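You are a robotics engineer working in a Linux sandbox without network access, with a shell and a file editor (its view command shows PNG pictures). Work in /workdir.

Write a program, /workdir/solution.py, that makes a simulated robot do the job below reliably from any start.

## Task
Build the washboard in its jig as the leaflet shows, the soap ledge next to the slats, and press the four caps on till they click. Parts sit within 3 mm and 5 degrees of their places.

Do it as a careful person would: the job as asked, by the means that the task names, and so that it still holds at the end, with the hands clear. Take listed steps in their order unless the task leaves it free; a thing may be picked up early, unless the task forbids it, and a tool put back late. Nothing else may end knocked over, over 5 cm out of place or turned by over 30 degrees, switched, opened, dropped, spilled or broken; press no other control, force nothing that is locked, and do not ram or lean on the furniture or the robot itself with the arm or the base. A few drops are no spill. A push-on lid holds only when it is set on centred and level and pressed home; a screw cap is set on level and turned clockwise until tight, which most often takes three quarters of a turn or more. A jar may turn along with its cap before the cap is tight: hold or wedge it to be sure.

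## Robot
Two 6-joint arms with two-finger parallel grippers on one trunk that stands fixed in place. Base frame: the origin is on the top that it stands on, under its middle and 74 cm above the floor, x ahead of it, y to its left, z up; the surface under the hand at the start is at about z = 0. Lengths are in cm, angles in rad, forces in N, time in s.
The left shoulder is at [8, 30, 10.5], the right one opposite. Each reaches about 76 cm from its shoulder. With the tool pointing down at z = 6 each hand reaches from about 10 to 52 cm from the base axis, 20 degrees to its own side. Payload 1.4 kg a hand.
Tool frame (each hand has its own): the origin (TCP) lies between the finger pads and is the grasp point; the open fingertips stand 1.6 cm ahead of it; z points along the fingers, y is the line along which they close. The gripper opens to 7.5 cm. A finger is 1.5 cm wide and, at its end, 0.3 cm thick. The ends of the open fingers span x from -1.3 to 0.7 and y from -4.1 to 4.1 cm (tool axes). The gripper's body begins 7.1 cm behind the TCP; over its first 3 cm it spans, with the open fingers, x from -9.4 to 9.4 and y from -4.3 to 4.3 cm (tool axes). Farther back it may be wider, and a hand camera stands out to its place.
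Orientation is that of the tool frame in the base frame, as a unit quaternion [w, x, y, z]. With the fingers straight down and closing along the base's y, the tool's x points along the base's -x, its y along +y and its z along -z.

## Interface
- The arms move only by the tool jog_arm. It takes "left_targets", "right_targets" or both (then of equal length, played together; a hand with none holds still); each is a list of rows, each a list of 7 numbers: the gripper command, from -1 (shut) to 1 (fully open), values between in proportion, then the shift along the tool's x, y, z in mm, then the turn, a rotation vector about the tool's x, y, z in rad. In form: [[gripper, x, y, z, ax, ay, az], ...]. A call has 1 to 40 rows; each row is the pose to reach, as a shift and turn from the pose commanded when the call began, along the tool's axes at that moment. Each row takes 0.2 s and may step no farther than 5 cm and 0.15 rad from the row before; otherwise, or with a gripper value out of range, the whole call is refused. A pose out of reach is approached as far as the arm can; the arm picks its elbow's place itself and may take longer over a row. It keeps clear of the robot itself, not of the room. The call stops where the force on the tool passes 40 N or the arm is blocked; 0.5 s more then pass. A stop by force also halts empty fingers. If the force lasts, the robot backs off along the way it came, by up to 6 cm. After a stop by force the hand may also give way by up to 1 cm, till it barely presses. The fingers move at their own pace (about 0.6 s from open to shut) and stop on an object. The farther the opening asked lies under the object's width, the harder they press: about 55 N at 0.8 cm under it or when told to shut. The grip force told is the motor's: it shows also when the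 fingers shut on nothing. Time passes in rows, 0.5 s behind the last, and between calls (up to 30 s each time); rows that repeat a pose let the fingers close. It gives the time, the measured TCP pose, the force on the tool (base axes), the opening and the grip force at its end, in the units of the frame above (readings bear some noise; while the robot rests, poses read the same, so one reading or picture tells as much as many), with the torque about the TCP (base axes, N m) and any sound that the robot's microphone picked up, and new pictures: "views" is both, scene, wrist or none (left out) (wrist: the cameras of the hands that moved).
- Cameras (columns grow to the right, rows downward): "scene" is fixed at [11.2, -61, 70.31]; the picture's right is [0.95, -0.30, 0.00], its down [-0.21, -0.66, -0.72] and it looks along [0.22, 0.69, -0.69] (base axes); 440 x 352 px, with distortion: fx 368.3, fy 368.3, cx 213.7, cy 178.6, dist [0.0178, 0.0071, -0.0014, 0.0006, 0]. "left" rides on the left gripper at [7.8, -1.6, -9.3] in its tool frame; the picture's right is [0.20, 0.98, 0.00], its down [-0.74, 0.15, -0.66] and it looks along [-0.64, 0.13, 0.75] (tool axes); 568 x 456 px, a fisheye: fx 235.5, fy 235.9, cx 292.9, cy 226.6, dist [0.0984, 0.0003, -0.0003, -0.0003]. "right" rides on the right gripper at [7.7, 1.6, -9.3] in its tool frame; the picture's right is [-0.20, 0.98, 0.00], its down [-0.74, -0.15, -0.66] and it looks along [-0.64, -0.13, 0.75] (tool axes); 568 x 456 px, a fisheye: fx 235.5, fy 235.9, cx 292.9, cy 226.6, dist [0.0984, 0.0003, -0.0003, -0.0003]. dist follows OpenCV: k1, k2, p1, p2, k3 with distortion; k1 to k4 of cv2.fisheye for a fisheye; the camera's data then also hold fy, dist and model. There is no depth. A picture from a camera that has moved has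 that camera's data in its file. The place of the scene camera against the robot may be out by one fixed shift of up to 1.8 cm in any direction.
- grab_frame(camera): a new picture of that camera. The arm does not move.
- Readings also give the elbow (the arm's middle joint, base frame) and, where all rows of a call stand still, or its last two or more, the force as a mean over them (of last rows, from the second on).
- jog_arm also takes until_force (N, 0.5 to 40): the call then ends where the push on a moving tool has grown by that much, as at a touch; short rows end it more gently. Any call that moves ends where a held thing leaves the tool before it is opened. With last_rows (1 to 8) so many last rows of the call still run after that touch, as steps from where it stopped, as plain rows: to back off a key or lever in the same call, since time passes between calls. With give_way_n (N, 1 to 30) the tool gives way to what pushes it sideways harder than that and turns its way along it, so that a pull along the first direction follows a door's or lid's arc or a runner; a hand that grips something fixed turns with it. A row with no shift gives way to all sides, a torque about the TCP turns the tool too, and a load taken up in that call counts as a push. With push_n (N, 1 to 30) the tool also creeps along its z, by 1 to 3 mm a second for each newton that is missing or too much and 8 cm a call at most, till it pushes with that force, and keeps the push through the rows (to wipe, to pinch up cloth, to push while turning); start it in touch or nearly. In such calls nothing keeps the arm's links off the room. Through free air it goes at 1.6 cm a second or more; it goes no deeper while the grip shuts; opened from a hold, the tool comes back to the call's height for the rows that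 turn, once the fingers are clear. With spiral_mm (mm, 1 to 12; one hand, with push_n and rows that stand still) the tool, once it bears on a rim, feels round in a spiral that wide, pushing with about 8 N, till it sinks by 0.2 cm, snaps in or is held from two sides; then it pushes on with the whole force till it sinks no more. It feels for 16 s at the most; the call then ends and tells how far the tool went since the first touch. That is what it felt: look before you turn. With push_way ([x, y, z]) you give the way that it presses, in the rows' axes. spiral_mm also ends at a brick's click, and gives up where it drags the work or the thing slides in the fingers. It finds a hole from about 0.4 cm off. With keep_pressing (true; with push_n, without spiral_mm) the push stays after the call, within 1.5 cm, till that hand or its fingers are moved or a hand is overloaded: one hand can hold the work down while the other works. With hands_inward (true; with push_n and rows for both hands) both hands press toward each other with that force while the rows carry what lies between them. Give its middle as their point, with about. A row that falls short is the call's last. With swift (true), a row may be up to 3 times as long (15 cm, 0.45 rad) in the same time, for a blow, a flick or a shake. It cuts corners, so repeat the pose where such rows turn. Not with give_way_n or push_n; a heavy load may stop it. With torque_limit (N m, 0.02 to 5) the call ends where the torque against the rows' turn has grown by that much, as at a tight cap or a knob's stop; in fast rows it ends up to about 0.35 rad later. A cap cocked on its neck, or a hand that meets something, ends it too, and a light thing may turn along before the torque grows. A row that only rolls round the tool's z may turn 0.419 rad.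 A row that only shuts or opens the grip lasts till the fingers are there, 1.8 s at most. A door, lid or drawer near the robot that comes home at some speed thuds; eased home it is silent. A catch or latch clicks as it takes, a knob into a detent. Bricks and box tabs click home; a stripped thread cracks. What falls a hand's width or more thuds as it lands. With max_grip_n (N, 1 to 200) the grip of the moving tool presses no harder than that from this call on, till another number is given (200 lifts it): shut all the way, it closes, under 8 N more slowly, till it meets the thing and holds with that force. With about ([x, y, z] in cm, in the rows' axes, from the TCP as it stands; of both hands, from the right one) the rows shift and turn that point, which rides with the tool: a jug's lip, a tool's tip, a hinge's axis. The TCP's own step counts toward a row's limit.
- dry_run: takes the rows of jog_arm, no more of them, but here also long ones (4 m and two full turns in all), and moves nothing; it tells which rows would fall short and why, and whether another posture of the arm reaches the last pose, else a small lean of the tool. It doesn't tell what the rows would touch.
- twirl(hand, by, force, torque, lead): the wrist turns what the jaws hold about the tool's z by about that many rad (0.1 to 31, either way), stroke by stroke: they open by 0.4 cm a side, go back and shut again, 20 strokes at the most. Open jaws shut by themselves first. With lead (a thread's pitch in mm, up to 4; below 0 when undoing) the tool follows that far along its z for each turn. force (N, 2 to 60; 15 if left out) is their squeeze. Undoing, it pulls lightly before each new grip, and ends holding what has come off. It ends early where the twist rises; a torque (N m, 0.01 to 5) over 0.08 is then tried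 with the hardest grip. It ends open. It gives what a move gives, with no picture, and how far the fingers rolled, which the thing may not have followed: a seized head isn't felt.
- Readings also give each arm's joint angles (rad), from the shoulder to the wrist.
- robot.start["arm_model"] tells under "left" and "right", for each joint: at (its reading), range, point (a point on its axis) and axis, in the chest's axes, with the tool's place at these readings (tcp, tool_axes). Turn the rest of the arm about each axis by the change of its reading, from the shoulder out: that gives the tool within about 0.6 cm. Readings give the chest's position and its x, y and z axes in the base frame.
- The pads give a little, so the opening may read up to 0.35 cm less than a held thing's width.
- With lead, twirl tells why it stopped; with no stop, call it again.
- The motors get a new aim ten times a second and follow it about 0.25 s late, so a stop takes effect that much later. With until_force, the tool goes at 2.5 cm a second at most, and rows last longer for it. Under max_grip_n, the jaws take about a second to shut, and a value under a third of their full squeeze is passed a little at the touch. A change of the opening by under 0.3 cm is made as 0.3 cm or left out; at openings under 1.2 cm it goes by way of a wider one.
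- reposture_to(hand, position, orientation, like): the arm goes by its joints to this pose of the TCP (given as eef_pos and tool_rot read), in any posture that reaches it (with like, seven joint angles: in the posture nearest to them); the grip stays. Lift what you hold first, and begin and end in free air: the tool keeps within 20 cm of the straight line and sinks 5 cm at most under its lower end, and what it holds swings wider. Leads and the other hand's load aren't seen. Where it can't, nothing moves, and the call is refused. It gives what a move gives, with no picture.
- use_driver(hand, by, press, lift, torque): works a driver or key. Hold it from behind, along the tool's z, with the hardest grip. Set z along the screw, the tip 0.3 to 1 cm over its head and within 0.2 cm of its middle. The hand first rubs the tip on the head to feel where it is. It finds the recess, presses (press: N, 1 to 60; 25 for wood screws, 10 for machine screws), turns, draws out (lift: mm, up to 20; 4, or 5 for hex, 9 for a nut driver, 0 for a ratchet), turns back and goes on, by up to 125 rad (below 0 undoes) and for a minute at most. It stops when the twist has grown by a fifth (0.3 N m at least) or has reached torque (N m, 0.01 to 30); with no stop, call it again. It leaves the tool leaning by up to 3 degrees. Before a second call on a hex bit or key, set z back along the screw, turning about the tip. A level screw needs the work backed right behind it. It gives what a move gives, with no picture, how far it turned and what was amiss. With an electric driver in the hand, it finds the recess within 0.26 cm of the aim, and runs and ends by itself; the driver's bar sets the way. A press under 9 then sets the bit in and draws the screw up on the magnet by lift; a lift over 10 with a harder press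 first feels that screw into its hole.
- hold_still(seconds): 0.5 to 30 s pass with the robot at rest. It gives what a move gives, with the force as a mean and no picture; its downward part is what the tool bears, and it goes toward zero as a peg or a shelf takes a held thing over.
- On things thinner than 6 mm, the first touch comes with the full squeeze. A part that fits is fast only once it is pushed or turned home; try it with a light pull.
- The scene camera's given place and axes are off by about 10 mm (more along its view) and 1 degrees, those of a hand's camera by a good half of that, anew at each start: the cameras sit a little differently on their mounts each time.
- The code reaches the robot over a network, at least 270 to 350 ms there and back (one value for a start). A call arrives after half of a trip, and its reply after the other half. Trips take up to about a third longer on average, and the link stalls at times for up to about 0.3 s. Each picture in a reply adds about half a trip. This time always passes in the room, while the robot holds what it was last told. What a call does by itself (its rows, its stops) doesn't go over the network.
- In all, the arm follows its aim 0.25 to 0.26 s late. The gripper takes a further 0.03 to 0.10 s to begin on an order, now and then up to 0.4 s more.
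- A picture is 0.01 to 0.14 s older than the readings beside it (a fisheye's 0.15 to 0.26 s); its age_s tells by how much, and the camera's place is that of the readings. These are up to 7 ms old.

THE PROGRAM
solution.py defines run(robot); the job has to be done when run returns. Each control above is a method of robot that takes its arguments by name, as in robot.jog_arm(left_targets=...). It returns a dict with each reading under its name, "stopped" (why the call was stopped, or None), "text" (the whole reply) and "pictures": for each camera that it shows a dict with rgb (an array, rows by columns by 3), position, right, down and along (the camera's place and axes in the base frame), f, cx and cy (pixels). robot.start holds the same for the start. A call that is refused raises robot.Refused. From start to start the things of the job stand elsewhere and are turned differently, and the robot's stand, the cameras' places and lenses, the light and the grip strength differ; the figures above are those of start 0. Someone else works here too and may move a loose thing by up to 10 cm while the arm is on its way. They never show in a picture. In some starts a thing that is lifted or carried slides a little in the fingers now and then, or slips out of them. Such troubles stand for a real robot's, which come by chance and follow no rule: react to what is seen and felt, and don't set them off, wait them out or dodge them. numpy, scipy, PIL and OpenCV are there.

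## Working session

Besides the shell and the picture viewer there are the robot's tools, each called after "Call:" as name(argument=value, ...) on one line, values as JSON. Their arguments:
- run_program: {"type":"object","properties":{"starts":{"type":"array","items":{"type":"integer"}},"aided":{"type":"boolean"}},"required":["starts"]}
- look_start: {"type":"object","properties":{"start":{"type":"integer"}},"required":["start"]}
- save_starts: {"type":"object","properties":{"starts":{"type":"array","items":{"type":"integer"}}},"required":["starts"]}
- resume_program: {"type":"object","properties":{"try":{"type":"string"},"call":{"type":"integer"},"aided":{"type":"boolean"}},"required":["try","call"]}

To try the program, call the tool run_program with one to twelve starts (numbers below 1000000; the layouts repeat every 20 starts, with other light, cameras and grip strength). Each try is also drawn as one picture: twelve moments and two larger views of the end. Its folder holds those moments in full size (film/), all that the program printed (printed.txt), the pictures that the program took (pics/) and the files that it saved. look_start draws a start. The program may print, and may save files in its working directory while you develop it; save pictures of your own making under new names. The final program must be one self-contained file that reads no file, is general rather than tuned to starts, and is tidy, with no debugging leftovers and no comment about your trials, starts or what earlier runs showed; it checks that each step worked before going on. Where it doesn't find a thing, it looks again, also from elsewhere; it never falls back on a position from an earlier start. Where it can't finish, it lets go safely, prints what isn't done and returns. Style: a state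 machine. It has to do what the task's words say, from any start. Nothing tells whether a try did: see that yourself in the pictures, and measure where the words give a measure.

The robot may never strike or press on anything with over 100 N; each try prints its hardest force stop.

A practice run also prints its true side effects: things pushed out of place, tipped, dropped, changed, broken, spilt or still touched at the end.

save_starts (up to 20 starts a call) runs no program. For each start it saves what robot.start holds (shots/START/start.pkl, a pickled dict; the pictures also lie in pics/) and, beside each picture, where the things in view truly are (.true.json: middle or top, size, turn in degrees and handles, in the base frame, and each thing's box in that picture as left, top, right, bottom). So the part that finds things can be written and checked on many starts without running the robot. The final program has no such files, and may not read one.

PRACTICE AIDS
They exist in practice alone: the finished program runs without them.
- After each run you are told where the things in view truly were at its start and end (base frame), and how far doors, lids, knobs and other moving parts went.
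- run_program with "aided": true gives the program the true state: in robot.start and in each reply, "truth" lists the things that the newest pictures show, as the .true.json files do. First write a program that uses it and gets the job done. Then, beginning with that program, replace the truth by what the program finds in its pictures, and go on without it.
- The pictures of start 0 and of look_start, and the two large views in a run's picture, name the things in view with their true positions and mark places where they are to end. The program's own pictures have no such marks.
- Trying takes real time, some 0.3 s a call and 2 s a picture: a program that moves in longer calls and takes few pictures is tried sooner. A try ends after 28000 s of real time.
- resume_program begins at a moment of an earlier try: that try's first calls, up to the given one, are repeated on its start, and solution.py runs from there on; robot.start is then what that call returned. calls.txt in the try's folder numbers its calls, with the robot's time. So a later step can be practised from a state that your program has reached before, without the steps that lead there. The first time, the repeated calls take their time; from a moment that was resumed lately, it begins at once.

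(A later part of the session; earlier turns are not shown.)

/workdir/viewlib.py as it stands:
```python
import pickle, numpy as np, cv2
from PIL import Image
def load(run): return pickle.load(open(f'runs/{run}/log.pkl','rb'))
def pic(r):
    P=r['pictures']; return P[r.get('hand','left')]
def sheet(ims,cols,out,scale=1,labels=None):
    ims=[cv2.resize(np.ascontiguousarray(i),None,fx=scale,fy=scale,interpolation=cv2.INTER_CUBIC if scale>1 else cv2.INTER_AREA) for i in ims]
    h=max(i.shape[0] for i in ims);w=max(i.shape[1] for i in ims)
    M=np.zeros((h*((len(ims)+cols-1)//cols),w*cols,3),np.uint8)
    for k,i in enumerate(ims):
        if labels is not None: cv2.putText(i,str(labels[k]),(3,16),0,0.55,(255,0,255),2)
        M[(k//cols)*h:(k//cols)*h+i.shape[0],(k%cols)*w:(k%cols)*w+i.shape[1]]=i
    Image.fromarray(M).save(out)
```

```bash
cd /workdir && cat src/p7.py
```

```text
# ---------------------------------------------------------------- the leaflet

def leaflet_steps():
    """The parts in the leaflet's order, each with its pose in the jig and the points where it is borne."""
    sides = (('right', -STILE_Y), ('left', STILE_Y))
    rows = [(f'the {side} stile', 'stile', pose(0, y, PLATE_TOP), []) for side, y in sides]
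    across = [('the name board', 'name board', NAME_X)] + [(f'slat {n}', 'slat', x) for n, x in enumerate(SLAT_X, 1)]
    rows += [(name, kind, pose(x, 0, NOTCH_FLOOR, yaw=-np.pi / 2), [(x, y) for _, y in sides])
             for name, kind, x in across]
    rows += [(f'the {side} strip', 'strip', pose(np.mean(STUD_X), y, STILE_TOP), [(x, y) for x in STUD_X])
             for side, y in sides]
    rows += [(f'the {end} {side} cap', 'cap', pose(x, y, STRIP_TOP + CAP_HALF), [(x, y)])
             for side, y in sides[::-1] for end, x in zip(('far', 'near'), STUD_X[::-1])]
    return [SimpleNamespace(name=name, kind=kind, local=local, contacts=contacts, body=None, tries=0, misses=0)
            for name, kind, local, contacts in rows]


def facing(kind, goal, frame):
    """The goal, turned to that one of the part's equal ways round which is nearest to the frame."""
    turn, period = heading(inv(goal) @ frame), 2 * np.pi / HANDLING[kind].turns
    return goal @ pose(yaw=turn if kind == 'cap' else period * np.round(turn / period))


def misfit(kind, frame, goal):
    """How far the corners of a part's underside lie from where the goal wants them, in the goal's axes."""
    shape = SHAPES[kind]
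    corners = box(both(shape.high[0]), both(shape.high[1]), [shape.low[2]])
    return apply(inv(facing(kind, goal, frame)) @ frame, corners) - corners


def rosette(count, radius):
    """Level offsets that swing through their middle again and again, each time in another direction."""
    phase = np.arange(count) * np.pi / 4
    return radius * np.sin(phase)[:, None] * np.c_[np.cos(0.3 * phase), np.sin(0.3 * phase), 0 * phase]


# ---------------------------------------------------------------- the state machine

PARKED = {'left': pose(26, 37, 14) @ DOWN, 'right': pose(26, -37, 14) @ DOWN}
SWEEP = [(x, y, 11, 10) for y in (0, -16, 16, -32, 32, -48, 44) for x in (40, 22)]
AROUND = [((0, 0), (18, 9)), ((-8, 0), (14, 11)), ((8, 0), (14, 11)), ((0, -8), (16, 9)), ((0, 8), (16, 9)),
          ((0, -16), (14, 9)), ((0, 16), (14, 9))]
GRIP_SPREAD = np.array([0.07, 0.03, 0.07, 0.008, 0.015, 0.006])
RELEASE_SPREAD = np.array([0.12, 0.12, 0.2, 0.03, 0.015, 0.01])
NUDGE = np.array([0.5, 0.5, 0.2, 0.02, 0.02, 0.05])
SLIDE = np.array([0.5, 0.02, 0.4, 0.005, 0.1, 0.005])
SEARCH_RADII = (0.2, 0.35, 0.5)
SEAT_TOLERANCE = 0.4
FULL_PRESS = 26
MISSES_PER_GRIP, MOST_TRIES = 6, 12


class Builder:
    """Each state is a method that returns the next one, or raises Trouble."""

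    def __init__(self, robot):
        self.robot, self.world, self.steps = robot, World(robot), leaflet_steps()
        self.step, self.plan, self.arm = self.steps[0], None, self.world.arms[0]
        self.tour = [(arm, body) for arm, board in zip(self.world.arms, self.world.bodies[1:3])
                     for body in (self.world.jig, board)]

    def advance(self, state):
        try:
            return state()
        except (Trouble, self.robot.Refused, ValueError) as trouble:
            print(f'{self.step.name}, {state.__name__}: {trouble}')
            self.step.tries += 1
            self.arm.mishaps.append(self.arm.tool)
            if state == self.give_up:
                return None
            return self.recover if self.step.tries < MOST_TRIES + 3 else self.give_up

    def undone(self):
        return [step for step in self.steps if not step.body or step.body.seat is None]

    def use(self, arm):
        """Gets the other arm out of the way."""
        for self.arm in self.world.arms:
            if self.arm is not arm and np.linalg.norm((self.arm.read - PARKED[self.arm.name])[:3, 3]) > 4:
                self.arm.opening = FULL_OPENING
                self.arm.move(*route(self.world, self.arm, PARKED[self.arm.name]))
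        self.arm = arm or self.arm

    def look(self):
        """Looks with the working arm. If the jig is gone, it is searched for at once."""
        view = self.world.look(self.arm)
        if self.world.jig.pose is None:
            search(self.world, view)
        return view

    def scan(self, arm, x, y, half_length, half_width):
        """Looks at a part of the bench, and there for whatever is missing."""
        self.use(arm)
        arm.opening = FULL_OPENING
        arm.move(*route(self.world, arm, vantage(self.world, arm, patch(x, y, half_length, half_width))))
        search(self.world, self.world.look(arm))

    def seat(self):
        """Where the step's part is to lie, given how the stiles lie, or for a cap the strips."""
        jig, step = self.world.jig.pose, self.step
        if jig is None:
            raise Trouble('the jig is not where it was')
        if not step.contacts:
            return jig @ step.local
        points, shifts = np.c_[step.contacts, np.zeros(len(step.contacts))], []
        bases = [other.body for other in self.steps if other.kind == ('strip' if step.kind == 'cap' else 'stile')]
        for point in points:
            base = bases[int(point[1] > 0)]
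            shifts.append(apply(inv(jig) @ base.pose @ inv(base.seat), point + (0, 0, step.local[2, 3]))[0] - point)
        span = points[-1] - points[0]
        turn = np.cross(span, shifts[-1] - shifts[0])[2] / (span @ span + 1e-9)
        return jig @ pose(*np.mean(shifts, 0)[:2]) @ step.local @ pose(yaw=turn)

    def sits(self, body):
        return np.abs(misfit(body.kind, body.place, self.seat())).max() < SEAT_TOLERANCE

    def goal(self):
        """Where the part in hand is to lie."""
        plan = self.plan
        return facing(plan.body.kind, self.seat(), plan.end) if plan.purpose == 'seat' else plan.end

    def heights(self):
        """From how far over its goal the part in hand may touch, and from how far it is let go."""
        how = HANDLING[self.plan.body.kind]
        return (how.entry, how.drop) if self.plan.purpose == 'seat' else (0.2, 0)

    def holding_at(self, height):
        """The pose of the tool that has the part in hand so high over its goal."""
        return raised(self.goal(), height) @ inv(self.plan.body.pose)

    def offset(self):
        return misfit(self.plan.body.kind, self.plan.body.place, self.goal())

    def survey(self):
        """Shows the jig to each arm, so that its errors are known against it, and then the board on its side."""
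        world = self.world
        if world.jig.pose is None:
            return self.find
        if not self.tour:
            return self.choose
        arm, body = self.tour.pop(0)
        if body is not world.jig:
            self.scan(arm, *expected_place(world, body), 17, 14)
        elif not arm.errors.any():
            self.scan(arm, *body.pose[:2, 3], 17, 12)
        return self.survey

    def find(self):
        """Takes one more look for a missing thing: first about the place where it is expected, then all over."""
        world = self.world
        places = {body: [(*expected_place(world, body) + offset, *size) for offset, size in AROUND] + SWEEP
                  for body in world.missing() if expected_place(world, body) is not None}
        body = min(places, key=lambda body: body.searches // NEAR_SEARCHES)
        if body.searches >= len(places[body]):
            print(f'No {body.kind} is to be found.')
            return self.give_up
        place = places[body][body.searches]
        for other in places:
            other.searches += places[other] == places[body]
        self.scan(world.arms[int(place[1] < -2)], *place)
        return self.survey

    def choose(self):
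        """Takes up the leaflet's next step, and plans a move towards it. A part that lies on the jig goes first."""
        world = self.world
        if not self.undone():
            return self.finish
        step, self.plan = self.undone()[0], None
        self.step = step
        if step.tries >= MOST_TRIES:
            return self.give_up
        if any(body.searches < NEAR_SEARCHES and expected_place(world, body) is not None for body in world.missing()):
            return self.find
        spare = [body for body in world.known() if body.kind == step.kind and body.seat is None]
        on_jig = [body for body in spare if overlap(body, world.jig)]
        for body in on_jig:
            if step.kind != 'cap' and self.sits(body):
                return self.tick_off(body)
        self.plan = plan_step(world, on_jig or spare, raised(self.seat(), HANDLING[step.kind].drop))
        if self.plan:
            return self.examine
        if not spare:
            return self.find
        for body in on_jig or spare:
            world.lose(body)
        raise Trouble('no part can be gripped as it seems to lie')

    def lies_as_planned(self, view):
        """Whether the part to be gripped is still where the plan has it. If it is gone, the view is searched."""
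        world, body = self.world, self.plan.body
        if body.pose is not None and body.match.support < CHANCE:
            world.lose(body)
        if body.pose is None:
            search(world, view)
            return False
        return np.abs(misfit(body.kind, body.pose, self.plan.origin)).max() < 1

    def examine(self):
        """Looks closely at how the part lies; at a cap from straight above, since only that tells its stance."""
        world, arm, body, grip = self.world, self.plan.arm, self.plan.body, self.plan.grip
        self.use(arm)
        arm.opening = FULL_OPENING
        tool = vantage(world, arm, body.pose[None, :3, 3]) if body.kind == 'cap' else drawn_up(body.pose @ grip, 4)
        arm.move(*route(world, arm, tool))
        body.jump = level_axes(body.pose) * NUDGE
        view = self.look()
        if body.pose is not None:
            reconsider(world, view, body)
        if self.lies_as_planned(view):
            return self.reach
        self.step.tries += 1
        return self.survey

    def reach(self):
        """Brings the open fingers about the part, looking on the way down."""
        world, arm, body, grip = self.world, self.arm, self.plan.body, self.plan.grip
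        if body.kind == 'cap':
            arm.move(*route(world, arm, drawn_up(body.pose @ grip, 4)))
        arm.opening = roomiest_opening(world, body.pose @ grip, body)
        for height in (2, 0, 0):
            arm.move(drawn_up(body.pose @ grip, height), pace=0.3, settle=True)
            if not self.lies_as_planned(self.look()):
                raise Trouble('the part is not where it was')
            miss = np.abs(diff(arm.tool, body.pose @ grip)[:3]).max()
            if miss < 0.12:
                break
        if miss > 0.6:
            raise Trouble('the fingers do not get about the part')
        return self.grip

    def grip(self):
        """Shuts the fingers, which squares the part between them. A cap that is on its stud is never lifted."""
        arm, body = self.arm, self.plan.body
        off = diff(self.plan.grip, inv(body.pose) @ arm.tool) * (1, 0, 1, 0, 1, 0)
        on_stud = body.kind == 'cap' and self.sits(body)
        arm.grip(0)
        if not arm.holds(body):
            self.world.lose(body)
            raise Trouble('the fingers missed the part')
        arm.heard = ''
        self.world.put(body, inv(self.plan.grip @ step(off)), GRIP_SPREAD, SLIDE, arm)
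        return self.press if on_stud else self.carry

    def carry(self):
        """Lifts the part and takes it over its goal."""
        arm = self.arm
        arm.move(raised(arm.tool, 1.5), pace=0.3)
        self.look()
        arm.move(*route(self.world, arm, self.holding_at(self.heights()[0] + 1.5)), pace=0.7, settle=True)
        self.look()
        return self.align

    def align(self):
        """Brings the part to just over where it first touches."""
        for _ in range(2):
            self.arm.move(self.holding_at(self.heights()[0] + 0.45), pace=0.3, settle=True)
            self.look()
            miss = np.abs(self.offset()[:, :2]).max()
            if miss < 0.15:
                break
        if miss > 0.8 and self.plan.purpose == 'seat':
            raise Trouble('the part does not get over its seat')
        return self.lower

    def lower(self):
        """Lowers the part slowly, shaking it and moving it to and fro, which lets it find its seat."""
        arm, step = self.arm, self.step
        entry, drop = self.heights()
        seeking = np.arange(entry + 0.2, max(drop - 0.2, 0.05), -0.02)
        shifts = np.outer(np.r_[seeking, np.linspace(seeking[-1], drop - 0.25, 5), [drop - 0.25] * 4], (0, 0, 1))
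        if self.plan.purpose == 'seat':
            splay = arm.read[:3, :3] @ arm.give[:3]
            shifts[:len(seeking)] += rosette(len(seeking), SEARCH_RADII[step.misses % len(SEARCH_RADII)])
            shifts[:len(seeking), :2] += np.outer(np.clip(seeking - entry, -0.6, 0), splay[:2] / splay[2])
        rows = pose(*shifts.T) @ arm.aim(self.holding_at(0))
        arm.play(arm.shaken(rows, np.r_[[0.6] * (len(rows) - 2), 0, 0]))
        self.look()
        if self.plan.purpose != 'seat':
            return self.release
        if self.offset()[:, 2].max() < drop + 0.3 or (step.kind == 'cap' and SNAP in arm.heard):
            return self.press if step.kind == 'cap' else self.release
        step.misses += 1
        if step.misses % MISSES_PER_GRIP == 0:
            raise Trouble('the part does not go in')
        if step.kind == 'cap':
            self.rejudge_depth(self.offset()[:, 2].mean() - entry)
        return self.align

    def rejudge_depth(self, excess):
        """A cap that seems to rest too high on top of its stud is farther from the camera than it seemed."""
        arm, cap = self.arm, self.plan.body
        sight = (cap.pose - arm.eye)[:3, 3]
        if abs(excess) < 0.35:
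            cap.pose = pose(*0.8 * excess * sight / max(-arm.tool[2, :3] @ sight, 5)) @ cap.pose

    def press(self):
        """Presses the cap ever harder till it has clicked."""
        arm, rest, give, force = self.arm, self.arm.command, self.arm.give, 0
        while SNAP not in arm.heard and force < FULL_PRESS:
            arm.play(arm.shaken(rest @ step(np.outer(force + np.array([1, 2, 2, 2, 2, 2]), give)), np.full(6, 0.6)))
            force += 2
        arm.play(rest @ step(np.outer(np.linspace(force, -0.4, 8), give)))
        if SNAP not in arm.heard and not self.is_fast():
            raise Trouble('the cap did not click')
        return self.release

    def is_fast(self):
        """Whether the cap stays on its stud under a light pull."""
        self.arm.move(self.holding_at(1.2), pace=0.3, settle=True)
        self.look()
        fast = self.offset()[:, 2].max() < 0.5
        if fast:
            self.arm.move(self.holding_at(0), pace=0.3, settle=True)
        return fast

    def release(self):
        """Lets go and draws the hand up."""
        world, arm, body = self.world, self.arm, self.plan.body
        world.put(body, raised(body.place, -self.heights()[1] * 2 / 3), RELEASE_SPREAD, NUDGE)
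        arm.grip(arm.width + RELEASE_GAP)
        arm.move(drawn_up(arm.tool, 2.5), pace=0.3)
        arm.opening = FULL_OPENING
        arm.move(raised(arm.tool, 2))
        return self.check

    def check(self):
        """Looks where the part has come to lie, and ticks off the step if that is its seat. A cap has clicked."""
        world, body = self.world, self.plan.body
        if self.plan.purpose == 'seat' and body.kind == 'cap':
            return self.tick_off(body)
        if self.plan.purpose == 'tip':
            world.lose(body)
        search(world, world.look(self.arm))
        if self.plan.purpose != 'seat':
            self.step.tries += 1
            return self.survey
        if body.pose is not None and body.match.support < CHANCE:
            world.lose(body)
        if body.pose is None or not self.sits(body):
            raise Trouble('the part does not sit')
        return self.tick_off(body)

    def tick_off(self, body):
        self.step.body, body.seat = body, facing(body.kind, self.step.local, inv(self.world.jig.pose) @ body.pose)
        return self.survey

    def recover(self):
        """Gets the hand clear after trouble. A part that is still held is laid down, to be gripped afresh."""
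        world, arm, body = self.world, self.arm, self.arm.load
        if body and not arm.holds(body):
            world.lose(body)
        elif body and body.kind == 'cap' and self.plan.purpose == 'seat' and SNAP in arm.heard:
            return self.release
        elif body:
            self.plan.purpose, self.plan.end = 'relay', place_to_set_down(world, body, self.plan.origin)
            return self.carry
        arm.grip(max(arm.opening, arm.width + RELEASE_GAP if arm.opening == 0 else 0))
        arm.move(drawn_up(arm.tool, np.clip(WARY_HEIGHT + FINGER_TIP - arm.tool[2, 3], 0.1, 6)), pace=0.5)
        return self.survey

    def finish(self):
        self.use(None)
        print('The washboard is built.')

    def give_up(self):
        """Tells what is left to do, lowers what the hand still holds onto what lies under it, and parks the arms."""
        print('Not done:', ', '.join(step.name for step in self.undone()))
        arm, body = self.arm, self.arm.load
        if body:
            arm.move(raised(arm.tool, (resting(self.world, body, body.place) - body.place)[2, 3]), pace=0.3)
            self.world.put(body, body.place, RELEASE_SPREAD)
            arm.grip(arm.width + RELEASE_GAP)
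            arm.move(drawn_up(arm.tool, 3), pace=0.3)
        self.use(None)


def run(robot):
    builder = Builder(robot)
    state = builder.survey
    while state:
        state = builder.advance(state)
```

```bash
cd /workdir && cat dev.py x0.py rs.sh rp.py sm.sh lg.sh ed.py; ls runs | tail -20
```

```text
"""dev harness: recorder, checkpoints, truth-init, overlays"""
import sys,os,pickle,time,json,traceback
sys.path.insert(0,'/workdir')
import wb
from wb import *
from dv import true_pose,KIND,overlay,show,init_truth
from PIL import Image
class Rec:
    def __init__(s,robot,n=0): s._r=robot;s.start=robot.start;s.Refused=robot.Refused;s.n=n;s.log=[('start',{},robot.start)];s.truth=robot.start.get('truth',[]);s.t=0
    def __getattr__(s,name):
        if name.startswith('_'): raise AttributeError(name)
        def call(**kw):
            r=getattr(s._r,name)(**kw);s.n+=1;s.log.append((name,kw,r));s.t=r.get('t',s.t)
            if r.get('truth'): s.truth=r['truth']
            if name!='grab_frame' and (r.get('stopped') or r.get('heard')): say('   !!',s.n,r.get('stopped'),r.get('heard'))
            return r
        return call
    def __reduce__(s): return (int,())
LOG=open('dev.txt','a') if os.path.basename(os.getcwd())!='workdir' else sys.stdout
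def say(*a): print(*a,file=LOG,flush=True)
CUR=SimpleNamespace(B=None,R=None,state='')
_look=World.look
def look(W,arm):
    t=time.time();v=_look(W,arm);B=CUR.B;s=''
    if B and B.plan and B.plan.body.pose is not None:
        b=B.plan.body;m=b.match
        s='%s n%d s%.2f'%(b.kind,m.size,m.support) if m else ''
        if CUR.state in('reach','examine'): s+=' off '+str((diff(arm.tool,b.pose@B.plan.grip)*[1,1,1,57,57,57]).round(2))
        else:
            try: g=facing(b.kind,B.goal(),b.place);s+=' off '+str((diff(g,b.place)*[1,1,1,57,57,57]).round(2))
            except Exception as e: s+=' ?'
            if b.holder: s+=' G '+str((diff(inv(B.plan.grip),b.pose)*[1,1,1,57,57,57]).round(2))
        j=W.jig.match;s+=' jig n%d s%.2f'%(j.size,j.support) if j else ''
    say('   look',CUR.R.n,arm.name[0],s)
    for o in W.known():
        if (o.seat is not None or o is W.jig) and o.match is not None and o.match.support<(.5 if o is W.jig else .3) and o.match.size>max(12,.5*full_size(v,o)): say('   WEAK',o.kind,'n%d s%.2f'%(o.match.size,o.match.support))
    os.makedirs('ov',exist_ok=True)
    Image.fromarray(overlay(W,v,1.5)).save('ov/%03d.jpg'%CUR.R.n,quality=90)
    return v
World.look=look
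def layout_truth(start):
    import t7
    return t7.layout(start%20)
_adopt=wb.adopt
def adopt(W,view,b,fit):
    was=b.pose is not None;_adopt(W,view,b,fit)
    say('   %s'%('RECONSIDER' if was else 'found'),b.kind,show(b.pose).round(1),'n%d s%.2f'%(fit.news.size,fit.news.support))
    Image.fromarray(overlay(W,view,1.5)).save('ov/%03d.jpg'%CUR.R.n,quality=90)
wb.adopt=adopt
_lose=World.lose
def lose(W,b):
    say('   LOSE',b.kind,show(b.place).round(1),'n%d s%.2f'%(b.match.size,b.match.support));_lose(W,b)
World.lose=lose
def _print(*a):
    say('   TROUBLE',*a)
    if sys.exc_info()[0] and issubclass(sys.exc_info()[0],ValueError): say(traceback.format_exc())
wb.print=_print
def drive(robot,cls,resume=None,first='survey',stop=None,truth=False):
    if resume:
        run,n=resume;name,d=pickle.load(open(f'/workdir/runs/{run}/ck/{n}.pkl','rb'))
        R=Rec(robot,n);B=cls.__new__(cls);B.__dict__.update(d)
        for a in B.world.arms: a.robot=R;a.__dict__.setdefault('mishaps',[]);a.chain.limits[2]=ELBOW_BEND
        if B.plan and B.plan.body.pose is not None: B.plan.__dict__.setdefault('origin',B.plan.body.place)
        for old,new in zip(B.steps,leaflet_steps()): old.local,old.contacts=new.local,new.contacts
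        if 'robot' in d: B.robot=R
        B.__dict__.setdefault('tour',[])
        for st in B.steps: st.__dict__.setdefault('misses',0)
        for b in B.world.bodies:
            b.shape=SHAPES[b.kind]
            if not hasattr(b,'seat'):
                st=[s for s in B.steps if s.body is b];b.checked=False
                b.seat=facing(b.kind,st[0].local,inv(B.world.jig.pose)@b.pose) if st else None
                b.jump=None if b.jump is None else np.diag(b.jump)
        state=getattr(B,first if first!='survey' else name)
    else:
        R=Rec(robot);B=cls(R);state=getattr(B,first)
        if truth:
            here=os.getcwd();st=int(here.split('start')[-1].split('_')[0]);os.chdir('/workdir');TR=layout_truth(st);os.chdir(here)
            init_truth(B.world,TR,(.1,.1,.03,.002,.002,.01))
    CUR.B,CUR.R=B,R;os.makedirs('ck',exist_ok=True)
    try:
        while state:
            CUR.state=state.__name__
            pickle.dump((CUR.state,B.__dict__),open('ck/%d.pkl'%R.n,'wb'))
            if CUR.state=='examine':
                p=B.plan;say('==',B.step.name,p.arm.name,p.purpose,'at',show(p.body.pose).round(1),'cost %.1f'%p.cost,'grip',show(p.grip@inv(DOWN)).round(1),'t',R.t)
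            say(CUR.state,R.n,'cpu %.0f'%time.process_time() if CUR.state in('reach','finish','choose') else '')
            if stop and stop(B,CUR.state): break
            state=B.advance(state) if hasattr(B,'advance') else state()
    except Exception: say(traceback.format_exc());print(traceback.format_exc()[-600:])
    finally: pickle.dump(R.log,open('log.pkl','wb'))
    return B
import sys;sys.path.insert(0,'/workdir')
from dev import *
def run(robot): drive(robot,Builder)
#!/bin/bash
# rs.sh RUN CALL [stop expression in B, st]
cd /workdir; cat > x2.py <<EOF
import sys;sys.path.insert(0,'/workdir')
from dev import *
def run(robot): drive(robot,Builder,resume=('$1',$2),stop=lambda B,st:${3:-False})
EOF
./build.sh x2.py; ls runs/$1/ck/$2.pkl
"""replay helpers: view(run,n) gives the builder and the view of look n, with the world as it was before the search"""
import sys,glob,os
from z3 import *
class R1:
    def __init__(s,r): s.r=r
    def grab_frame(s,camera): return s.r
LOGS={}
def at(run,n):
    if run not in LOGS: LOGS[run]=pickle.load(open(f'runs/{run}/log.pkl','rb'))
    L=LOGS[run];cks=sorted(int(os.path.basename(f)[:-4]) for f in glob.glob(f'runs/{run}/ck/*.pkl'));off=cks[0]
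    c=max(c for c in cks if c<n);B=ck(run,c)
    for b in B.world.bodies: b.shape=SHAPES[b.kind]
    for m in range(c+1,n):
        if L[m-off][0]!='grab_frame':
            for a in B.world.arms: a.take(L[m-off][2])
    name,kw,r=L[n-off];arm=B.world.arms[kw['camera']=='right'];arm.robot=R1(r)
    return B,B.world.look(arm)
def line(f): return '%s %s news %d s%.2f m%.1f all %d s%.2f m%.1f paints %.2f'%(f.kind,show(f.pose).round(1),f.news.size,f.news.support,f.news.merit,f.match.size,f.match.support,f.match.merit,f.paints)+(' cover %d s%.2f'%(f.covered.size,f.covered.support) if hasattr(f,'covered') else '')
if __name__=='__main__':
    B,view=at(sys.argv[1],int(sys.argv[2]));W=B.world
    for b in {b.kind:b for b in W.missing()[::-1]}.values():
        for s in sightings(W,view,b):
            t=time.time();fits=trials(W,view,b,[s]);print('sight',b.kind,np.round(s*[1,1,57.3],1),'%.1fs'%(time.time()-t))
            for f in sorted(fits,key=lambda f:-f.news.merit)[:3]: print('   ',line(f))
#!/bin/bash
# short summary of runs: sm.sh 014 [pattern]
for d in /workdir/runs/$1*; do echo "#### $(basename $d) $(grep -c '^reach' $d/dev.txt) reaches, $(tail -3 $d/dev.txt | grep -o 'finish.*\|give_up.*' | head -1)"; grep -h "TROUBLE\|LOSE\|RECONS\|relay\| tip at\|Error\|File " $d/dev.txt | sed 's/; the commanded pose is now the measured one//' | cut -c1-${W:-140} | uniq -c | sed 's/^ *//; s/   */ /g' | head -${2:-14}; done
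#!/bin/bash
# lg.sh RUN from to : the looks and events between two call numbers
awk -v a=$2 -v b=$3 '/^[a-z_]+ [0-9]+/{n=$2; st=$1; next} /^   look/{n=$2; $1=substr(st,1,5)} n>=a&&n<=b{print}' /workdir/runs/$1/dev.txt | sed 's/; the commanded pose is now the measured one//; s/  */ /g; s/\[ /[/g; s/ \]/]/g; s/\([^0-9]\)0\.\([0-9]\)/\1.\2/g; s/ jig n/ j/' | cut -c1-${W:-130}
import glob
class F:
    """F() edits whichever source file holds the text"""
    def __init__(s,n=None): s.names=[n if '.' in n else f'src/{n}.py'] if n and not n.startswith('p') else sorted(glob.glob('src/p[0-9].py'))
    def find(s,a):
        hits=[(n,open(n).read()) for n in s.names];hits=[(n,p) for n,p in hits if a in p]
        assert sum(p.count(a) for n,p in hits)==1,([p.count(a) for n,p in hits],a)
        return hits[0]
    def rep(s,a,b):
        n,p=s.find(a);open(n,'w').write(p.replace(a,b));return s
    def span(s,a,b,new):
        n,p=s.find(a);i=p.index(a);j=p.index(b,i+1);open(n,'w').write(p[:i]+new+p[j:]);return s
014_start2
015_start2
016_start2
017_start0
017_start1
017_start17
017_start19
018_start1
019_start19
020_start10
020_start11
020_start12
020_start15
020_start16
020_start3
020_start37
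020_start4
021_start0
022_start10
023_start16
```

```bash
cd /workdir && W=150 ./lg.sh 023_start16 190 230 | head -50; python rp.py 023_start16 196; cat z3.py | head -40; cat ov.py
```

```text
 LOSE slat [32.9 -6.8 6.3 -.3 .2 -91.1] n155 s.77
find 196 r
 found slat [39.6 -.8 5.1 17.8 .7 -90.8] n92 s.59
== slat 3 right seat at [39.6 -.8 5.1 17.8 .7 -90.8] cost .5 grip [1.6 0. 2.7 -0. -8. 180.] t 560.2
exami 200 r slat n150 s.43 off [.3 .9 3.58 -.25 .16 .03] j216 s.74
== slat 3 right seat at [38.4 -.7 5.2 17.4 .9 -91.1] cost .5 grip [1.6 -0. 2.7 -0. -8. 180.] t 573.8
exami 202 r slat n112 s.50 off [.46 -.37 3.63 -.02 .6 .68] j214 s.72
reach 204 r slat n113 s.53 off [.35 -.42 2.31 -1.12 -1.76 -.12] j221 s.70
reach 206 r slat n102 s.38 off [.06 -.19 -.11 .02 .19 .09] j223 s.67
 LOSE slat [38.8 -.6 5. 15.7 1.5 -90.8] n102 s.38
 TROUBLE slat 3, reach: the part is not where it was
find 212 l
find 214 l
find 217 l
find 221 r
 found slat [32.3 -10.8 4. -62.3 .4 -94.4] n80 s.73
 TROUBLE slat 3, choose: attempt to get argmin of an empty sequence
Traceback (most recent call last):
 File "/workdir/wb.py", line 1456, in advance
 return state()
 File "/workdir/wb.py", line 1571, in choose
 self.plan = plan_step(world, on_jig or spare, raised(self.seat(), HANDLING[step.kind].drop))
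 ~~~~~~~~~^^^^^^^^^^^^^^^^^^^^^^^^^^^^^^^^^^^^^^^^^^^^^^^^^^^^^^^^^^^^^^^^^^^^^^^
 File "/workdir/wb.py", line 1390, in plan_step
 return next(filter(None, itertools.chain(plans, [best], tips)), None)
 File "/workdir/wb.py", line 1389, in <genexpr>
 tips = ((plan_tipping if body.kind == 'cap' else plan_rolling)(world, body) for body in bodies if body.tumbled)
 ~~~~~~~~~~~~~~~~~~~~~~~~~~~~~~~~~~~~~~~~~~~~~~~~~~~~~~^^^^^^^^^^^^^
 File "/workdir/wb.py", line 1365, in plan_rolling
 return cheapest(world, body, body.pose[None], goals, options, (pitch / (25 * DEG)) ** 2, 'tip')
 File "/workdir/wb.py", line 1304, in cheapest
 start, goal, option = np.unravel_index(total.argmin(), total.shape)
 ~~~~~~~~~~~~^^
ValueError: attempt to get argmin of an empty sequence

 TROUBLE slat 3, choose: attempt to get argmin of an empty sequence
Traceback (most recent call last):
 File "/workdir/wb.py", line 1456, in advance
 return state()
 File "/workdir/wb.py", line 1571, in choose
 self.plan = plan_step(world, on_jig or spare, raised(self.seat(), HANDLING[step.kind].drop))
 ~~~~~~~~~^^^^^^^^^^^^^^^^^^^^^^^^^^^^^^^^^^^^^^^^^^^^^^^^^^^^^^^^^^^^^^^^^^^^^^^
 File "/workdir/wb.py", line 1390, in plan_step
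 return next(filter(None, itertools.chain(plans, [best], tips)), None)
 File "/workdir/wb.py", line 1389, in <genexpr>
 tips = ((plan_tipping if body.kind == 'cap' else plan_rolling)(world, body) for body in bodies if body.tumbled)
 ~~~~~~~~~~~~~~~~~~~~~~~~~~~~~~~~~~~~~~~~~~~~~~~~~~~~~~^^^^^^^^^^^^^
 File "/workdir/wb.py", line 1365, in plan_rolling
 return cheapest(world, body, body.pose[None], goals, options, (pitch / (25 * DEG)) ** 2, 'tip')
 File "/workdir/wb.py", line 1304, in cheapest
sight slat [ 39.4  -2.1 -90. ] 0.3s
    slat [ 39.7  -2.4   5.   18.5   0.6 -90.7] news 102 s0.56 m1.0 all 148 s0.52 m-4.2 paints 0.47
sight slat [ 39.4  -3.8 -90. ] 0.3s
    slat [ 39.6  -2.8   5.   18.    1.  -90.6] news 104 s0.55 m-0.3 all 156 s0.53 m-3.1 paints 0.66
    slat [39.  -4.   5.8 53.9  1.3 91.3] news 73 s0.52 m-2.4 all 78 s0.52 m-2.3 paints 0.58
sight slat [31.9 -8.8 86. ] 0.3s
from dv import *
import wb
def ck(run,n):
    name,d=pickle.load(open(f'runs/{run}/ck/{n}.pkl','rb'));B=Builder.__new__(Builder);B.__dict__.update(d);return B
if __name__=='__main__':
  for n in (331,335,339):
    B=ck('014_start1',n);W=B.world;a=B.arm;b=B.plan.body
    H=hand_points(2.3)
    print(n,'z',misfit('strip',b.place,B.goal())[:,2],'clear now',clearance(W.lying(),a.tool,H,1).round(2),'at goal',clearance(W.lying(),raised(B.goal(),.4)@inv(b.pose),H,1).round(2),'cmd-read',(a.command-a.read)[:3,3],'push',a.push)
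    P=apply(a.tool,H)
    for o in W.known():
        if not o.holder:
            d=o.shape.distance(apply(inv(o.pose),P),1)
            if d.min()<.15: print('   ',o.kind,show(o.pose),d.min().round(2),H[d.argmin()])
import sys,glob
from viewlib import *
run='runs/'+sys.argv[1]
ns=[a for a in sys.argv[2:] if a[0]!='s']
ims=[np.array(Image.open(f'{run}/ov/{int(n):03d}.jpg')) for n in ns]
sheet(ims,2 if len(ims)<=4 else 3,'v/a.png',1 if len(ims)<=4 else 0.7,labels=ns)
```

```bash
cd /workdir && python ov.py 023_start16 196 221; cat viewlib.py | head -30; cat crop.py
```

```text
import pickle, numpy as np, cv2
from PIL import Image
def load(run): return pickle.load(open(f'runs/{run}/log.pkl','rb'))
def pic(r):
    P=r['pictures']; return P[r.get('hand','left')]
def sheet(ims,cols,out,scale=1,labels=None):
    ims=[cv2.resize(np.ascontiguousarray(i),None,fx=scale,fy=scale,interpolation=cv2.INTER_CUBIC if scale>1 else cv2.INTER_AREA) for i in ims]
    h=max(i.shape[0] for i in ims);w=max(i.shape[1] for i in ims)
    M=np.zeros((h*((len(ims)+cols-1)//cols),w*cols,3),np.uint8)
    for k,i in enumerate(ims):
        if labels is not None: cv2.putText(i,str(labels[k]),(3,16),0,0.55,(255,0,255),2)
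        M[(k//cols)*h:(k//cols)*h+i.shape[0],(k%cols)*w:(k%cols)*w+i.shape[1]]=i
    Image.fromarray(M).save(out)
"""crop.py RUN n n ... : zoomed raw pictures about the plan's body at these looks"""
import os
import sys,glob
from z3 import *
run='runs/'+sys.argv[1];L=pickle.load(open(run+'/log.pkl','rb'))
cks=sorted(int(os.path.basename(f)[:-4]) for f in glob.glob(run+'/ck/*.pkl'))
ims=[]
off=cks[0]
for a in sys.argv[2:]:
    n=int(a)
    while L[n-off][0]!="grab_frame": n+=1
    B=ck(run[5:],min([c for c in cks if c>=n] or [cks[-1]]));name,kw,r=L[n-off]
    arm=B.world.arms[kw['camera']=='right'];pic=r['pictures'][kw['camera']]
    B0=ck(run[5:],max(c for c in cks if c<n));b=B0.plan.body
    read=camera_pose(pic)@inv(arm.stated_eye);cam=read@arm.error(read)@arm.eye
    p=apply(inv(arm.eye),b.pose[None,:3,3])[0] if b.holder else apply(inv(cam),b.pose[None,:3,3])[0]
    u,v=arm.lens.project(p).astype(int);h=int(os.environ.get('H',45))
    im=np.pad(pic['rgb'],((h,h),(h,h),(0,0)))[v:v+2*h,u:u+2*h]
    ims.append(cv2.resize(im,(360,360),interpolation=cv2.INTER_CUBIC))
sheet(ims,min(4,len(ims)),'v/a.png',1,labels=sys.argv[2:])
```

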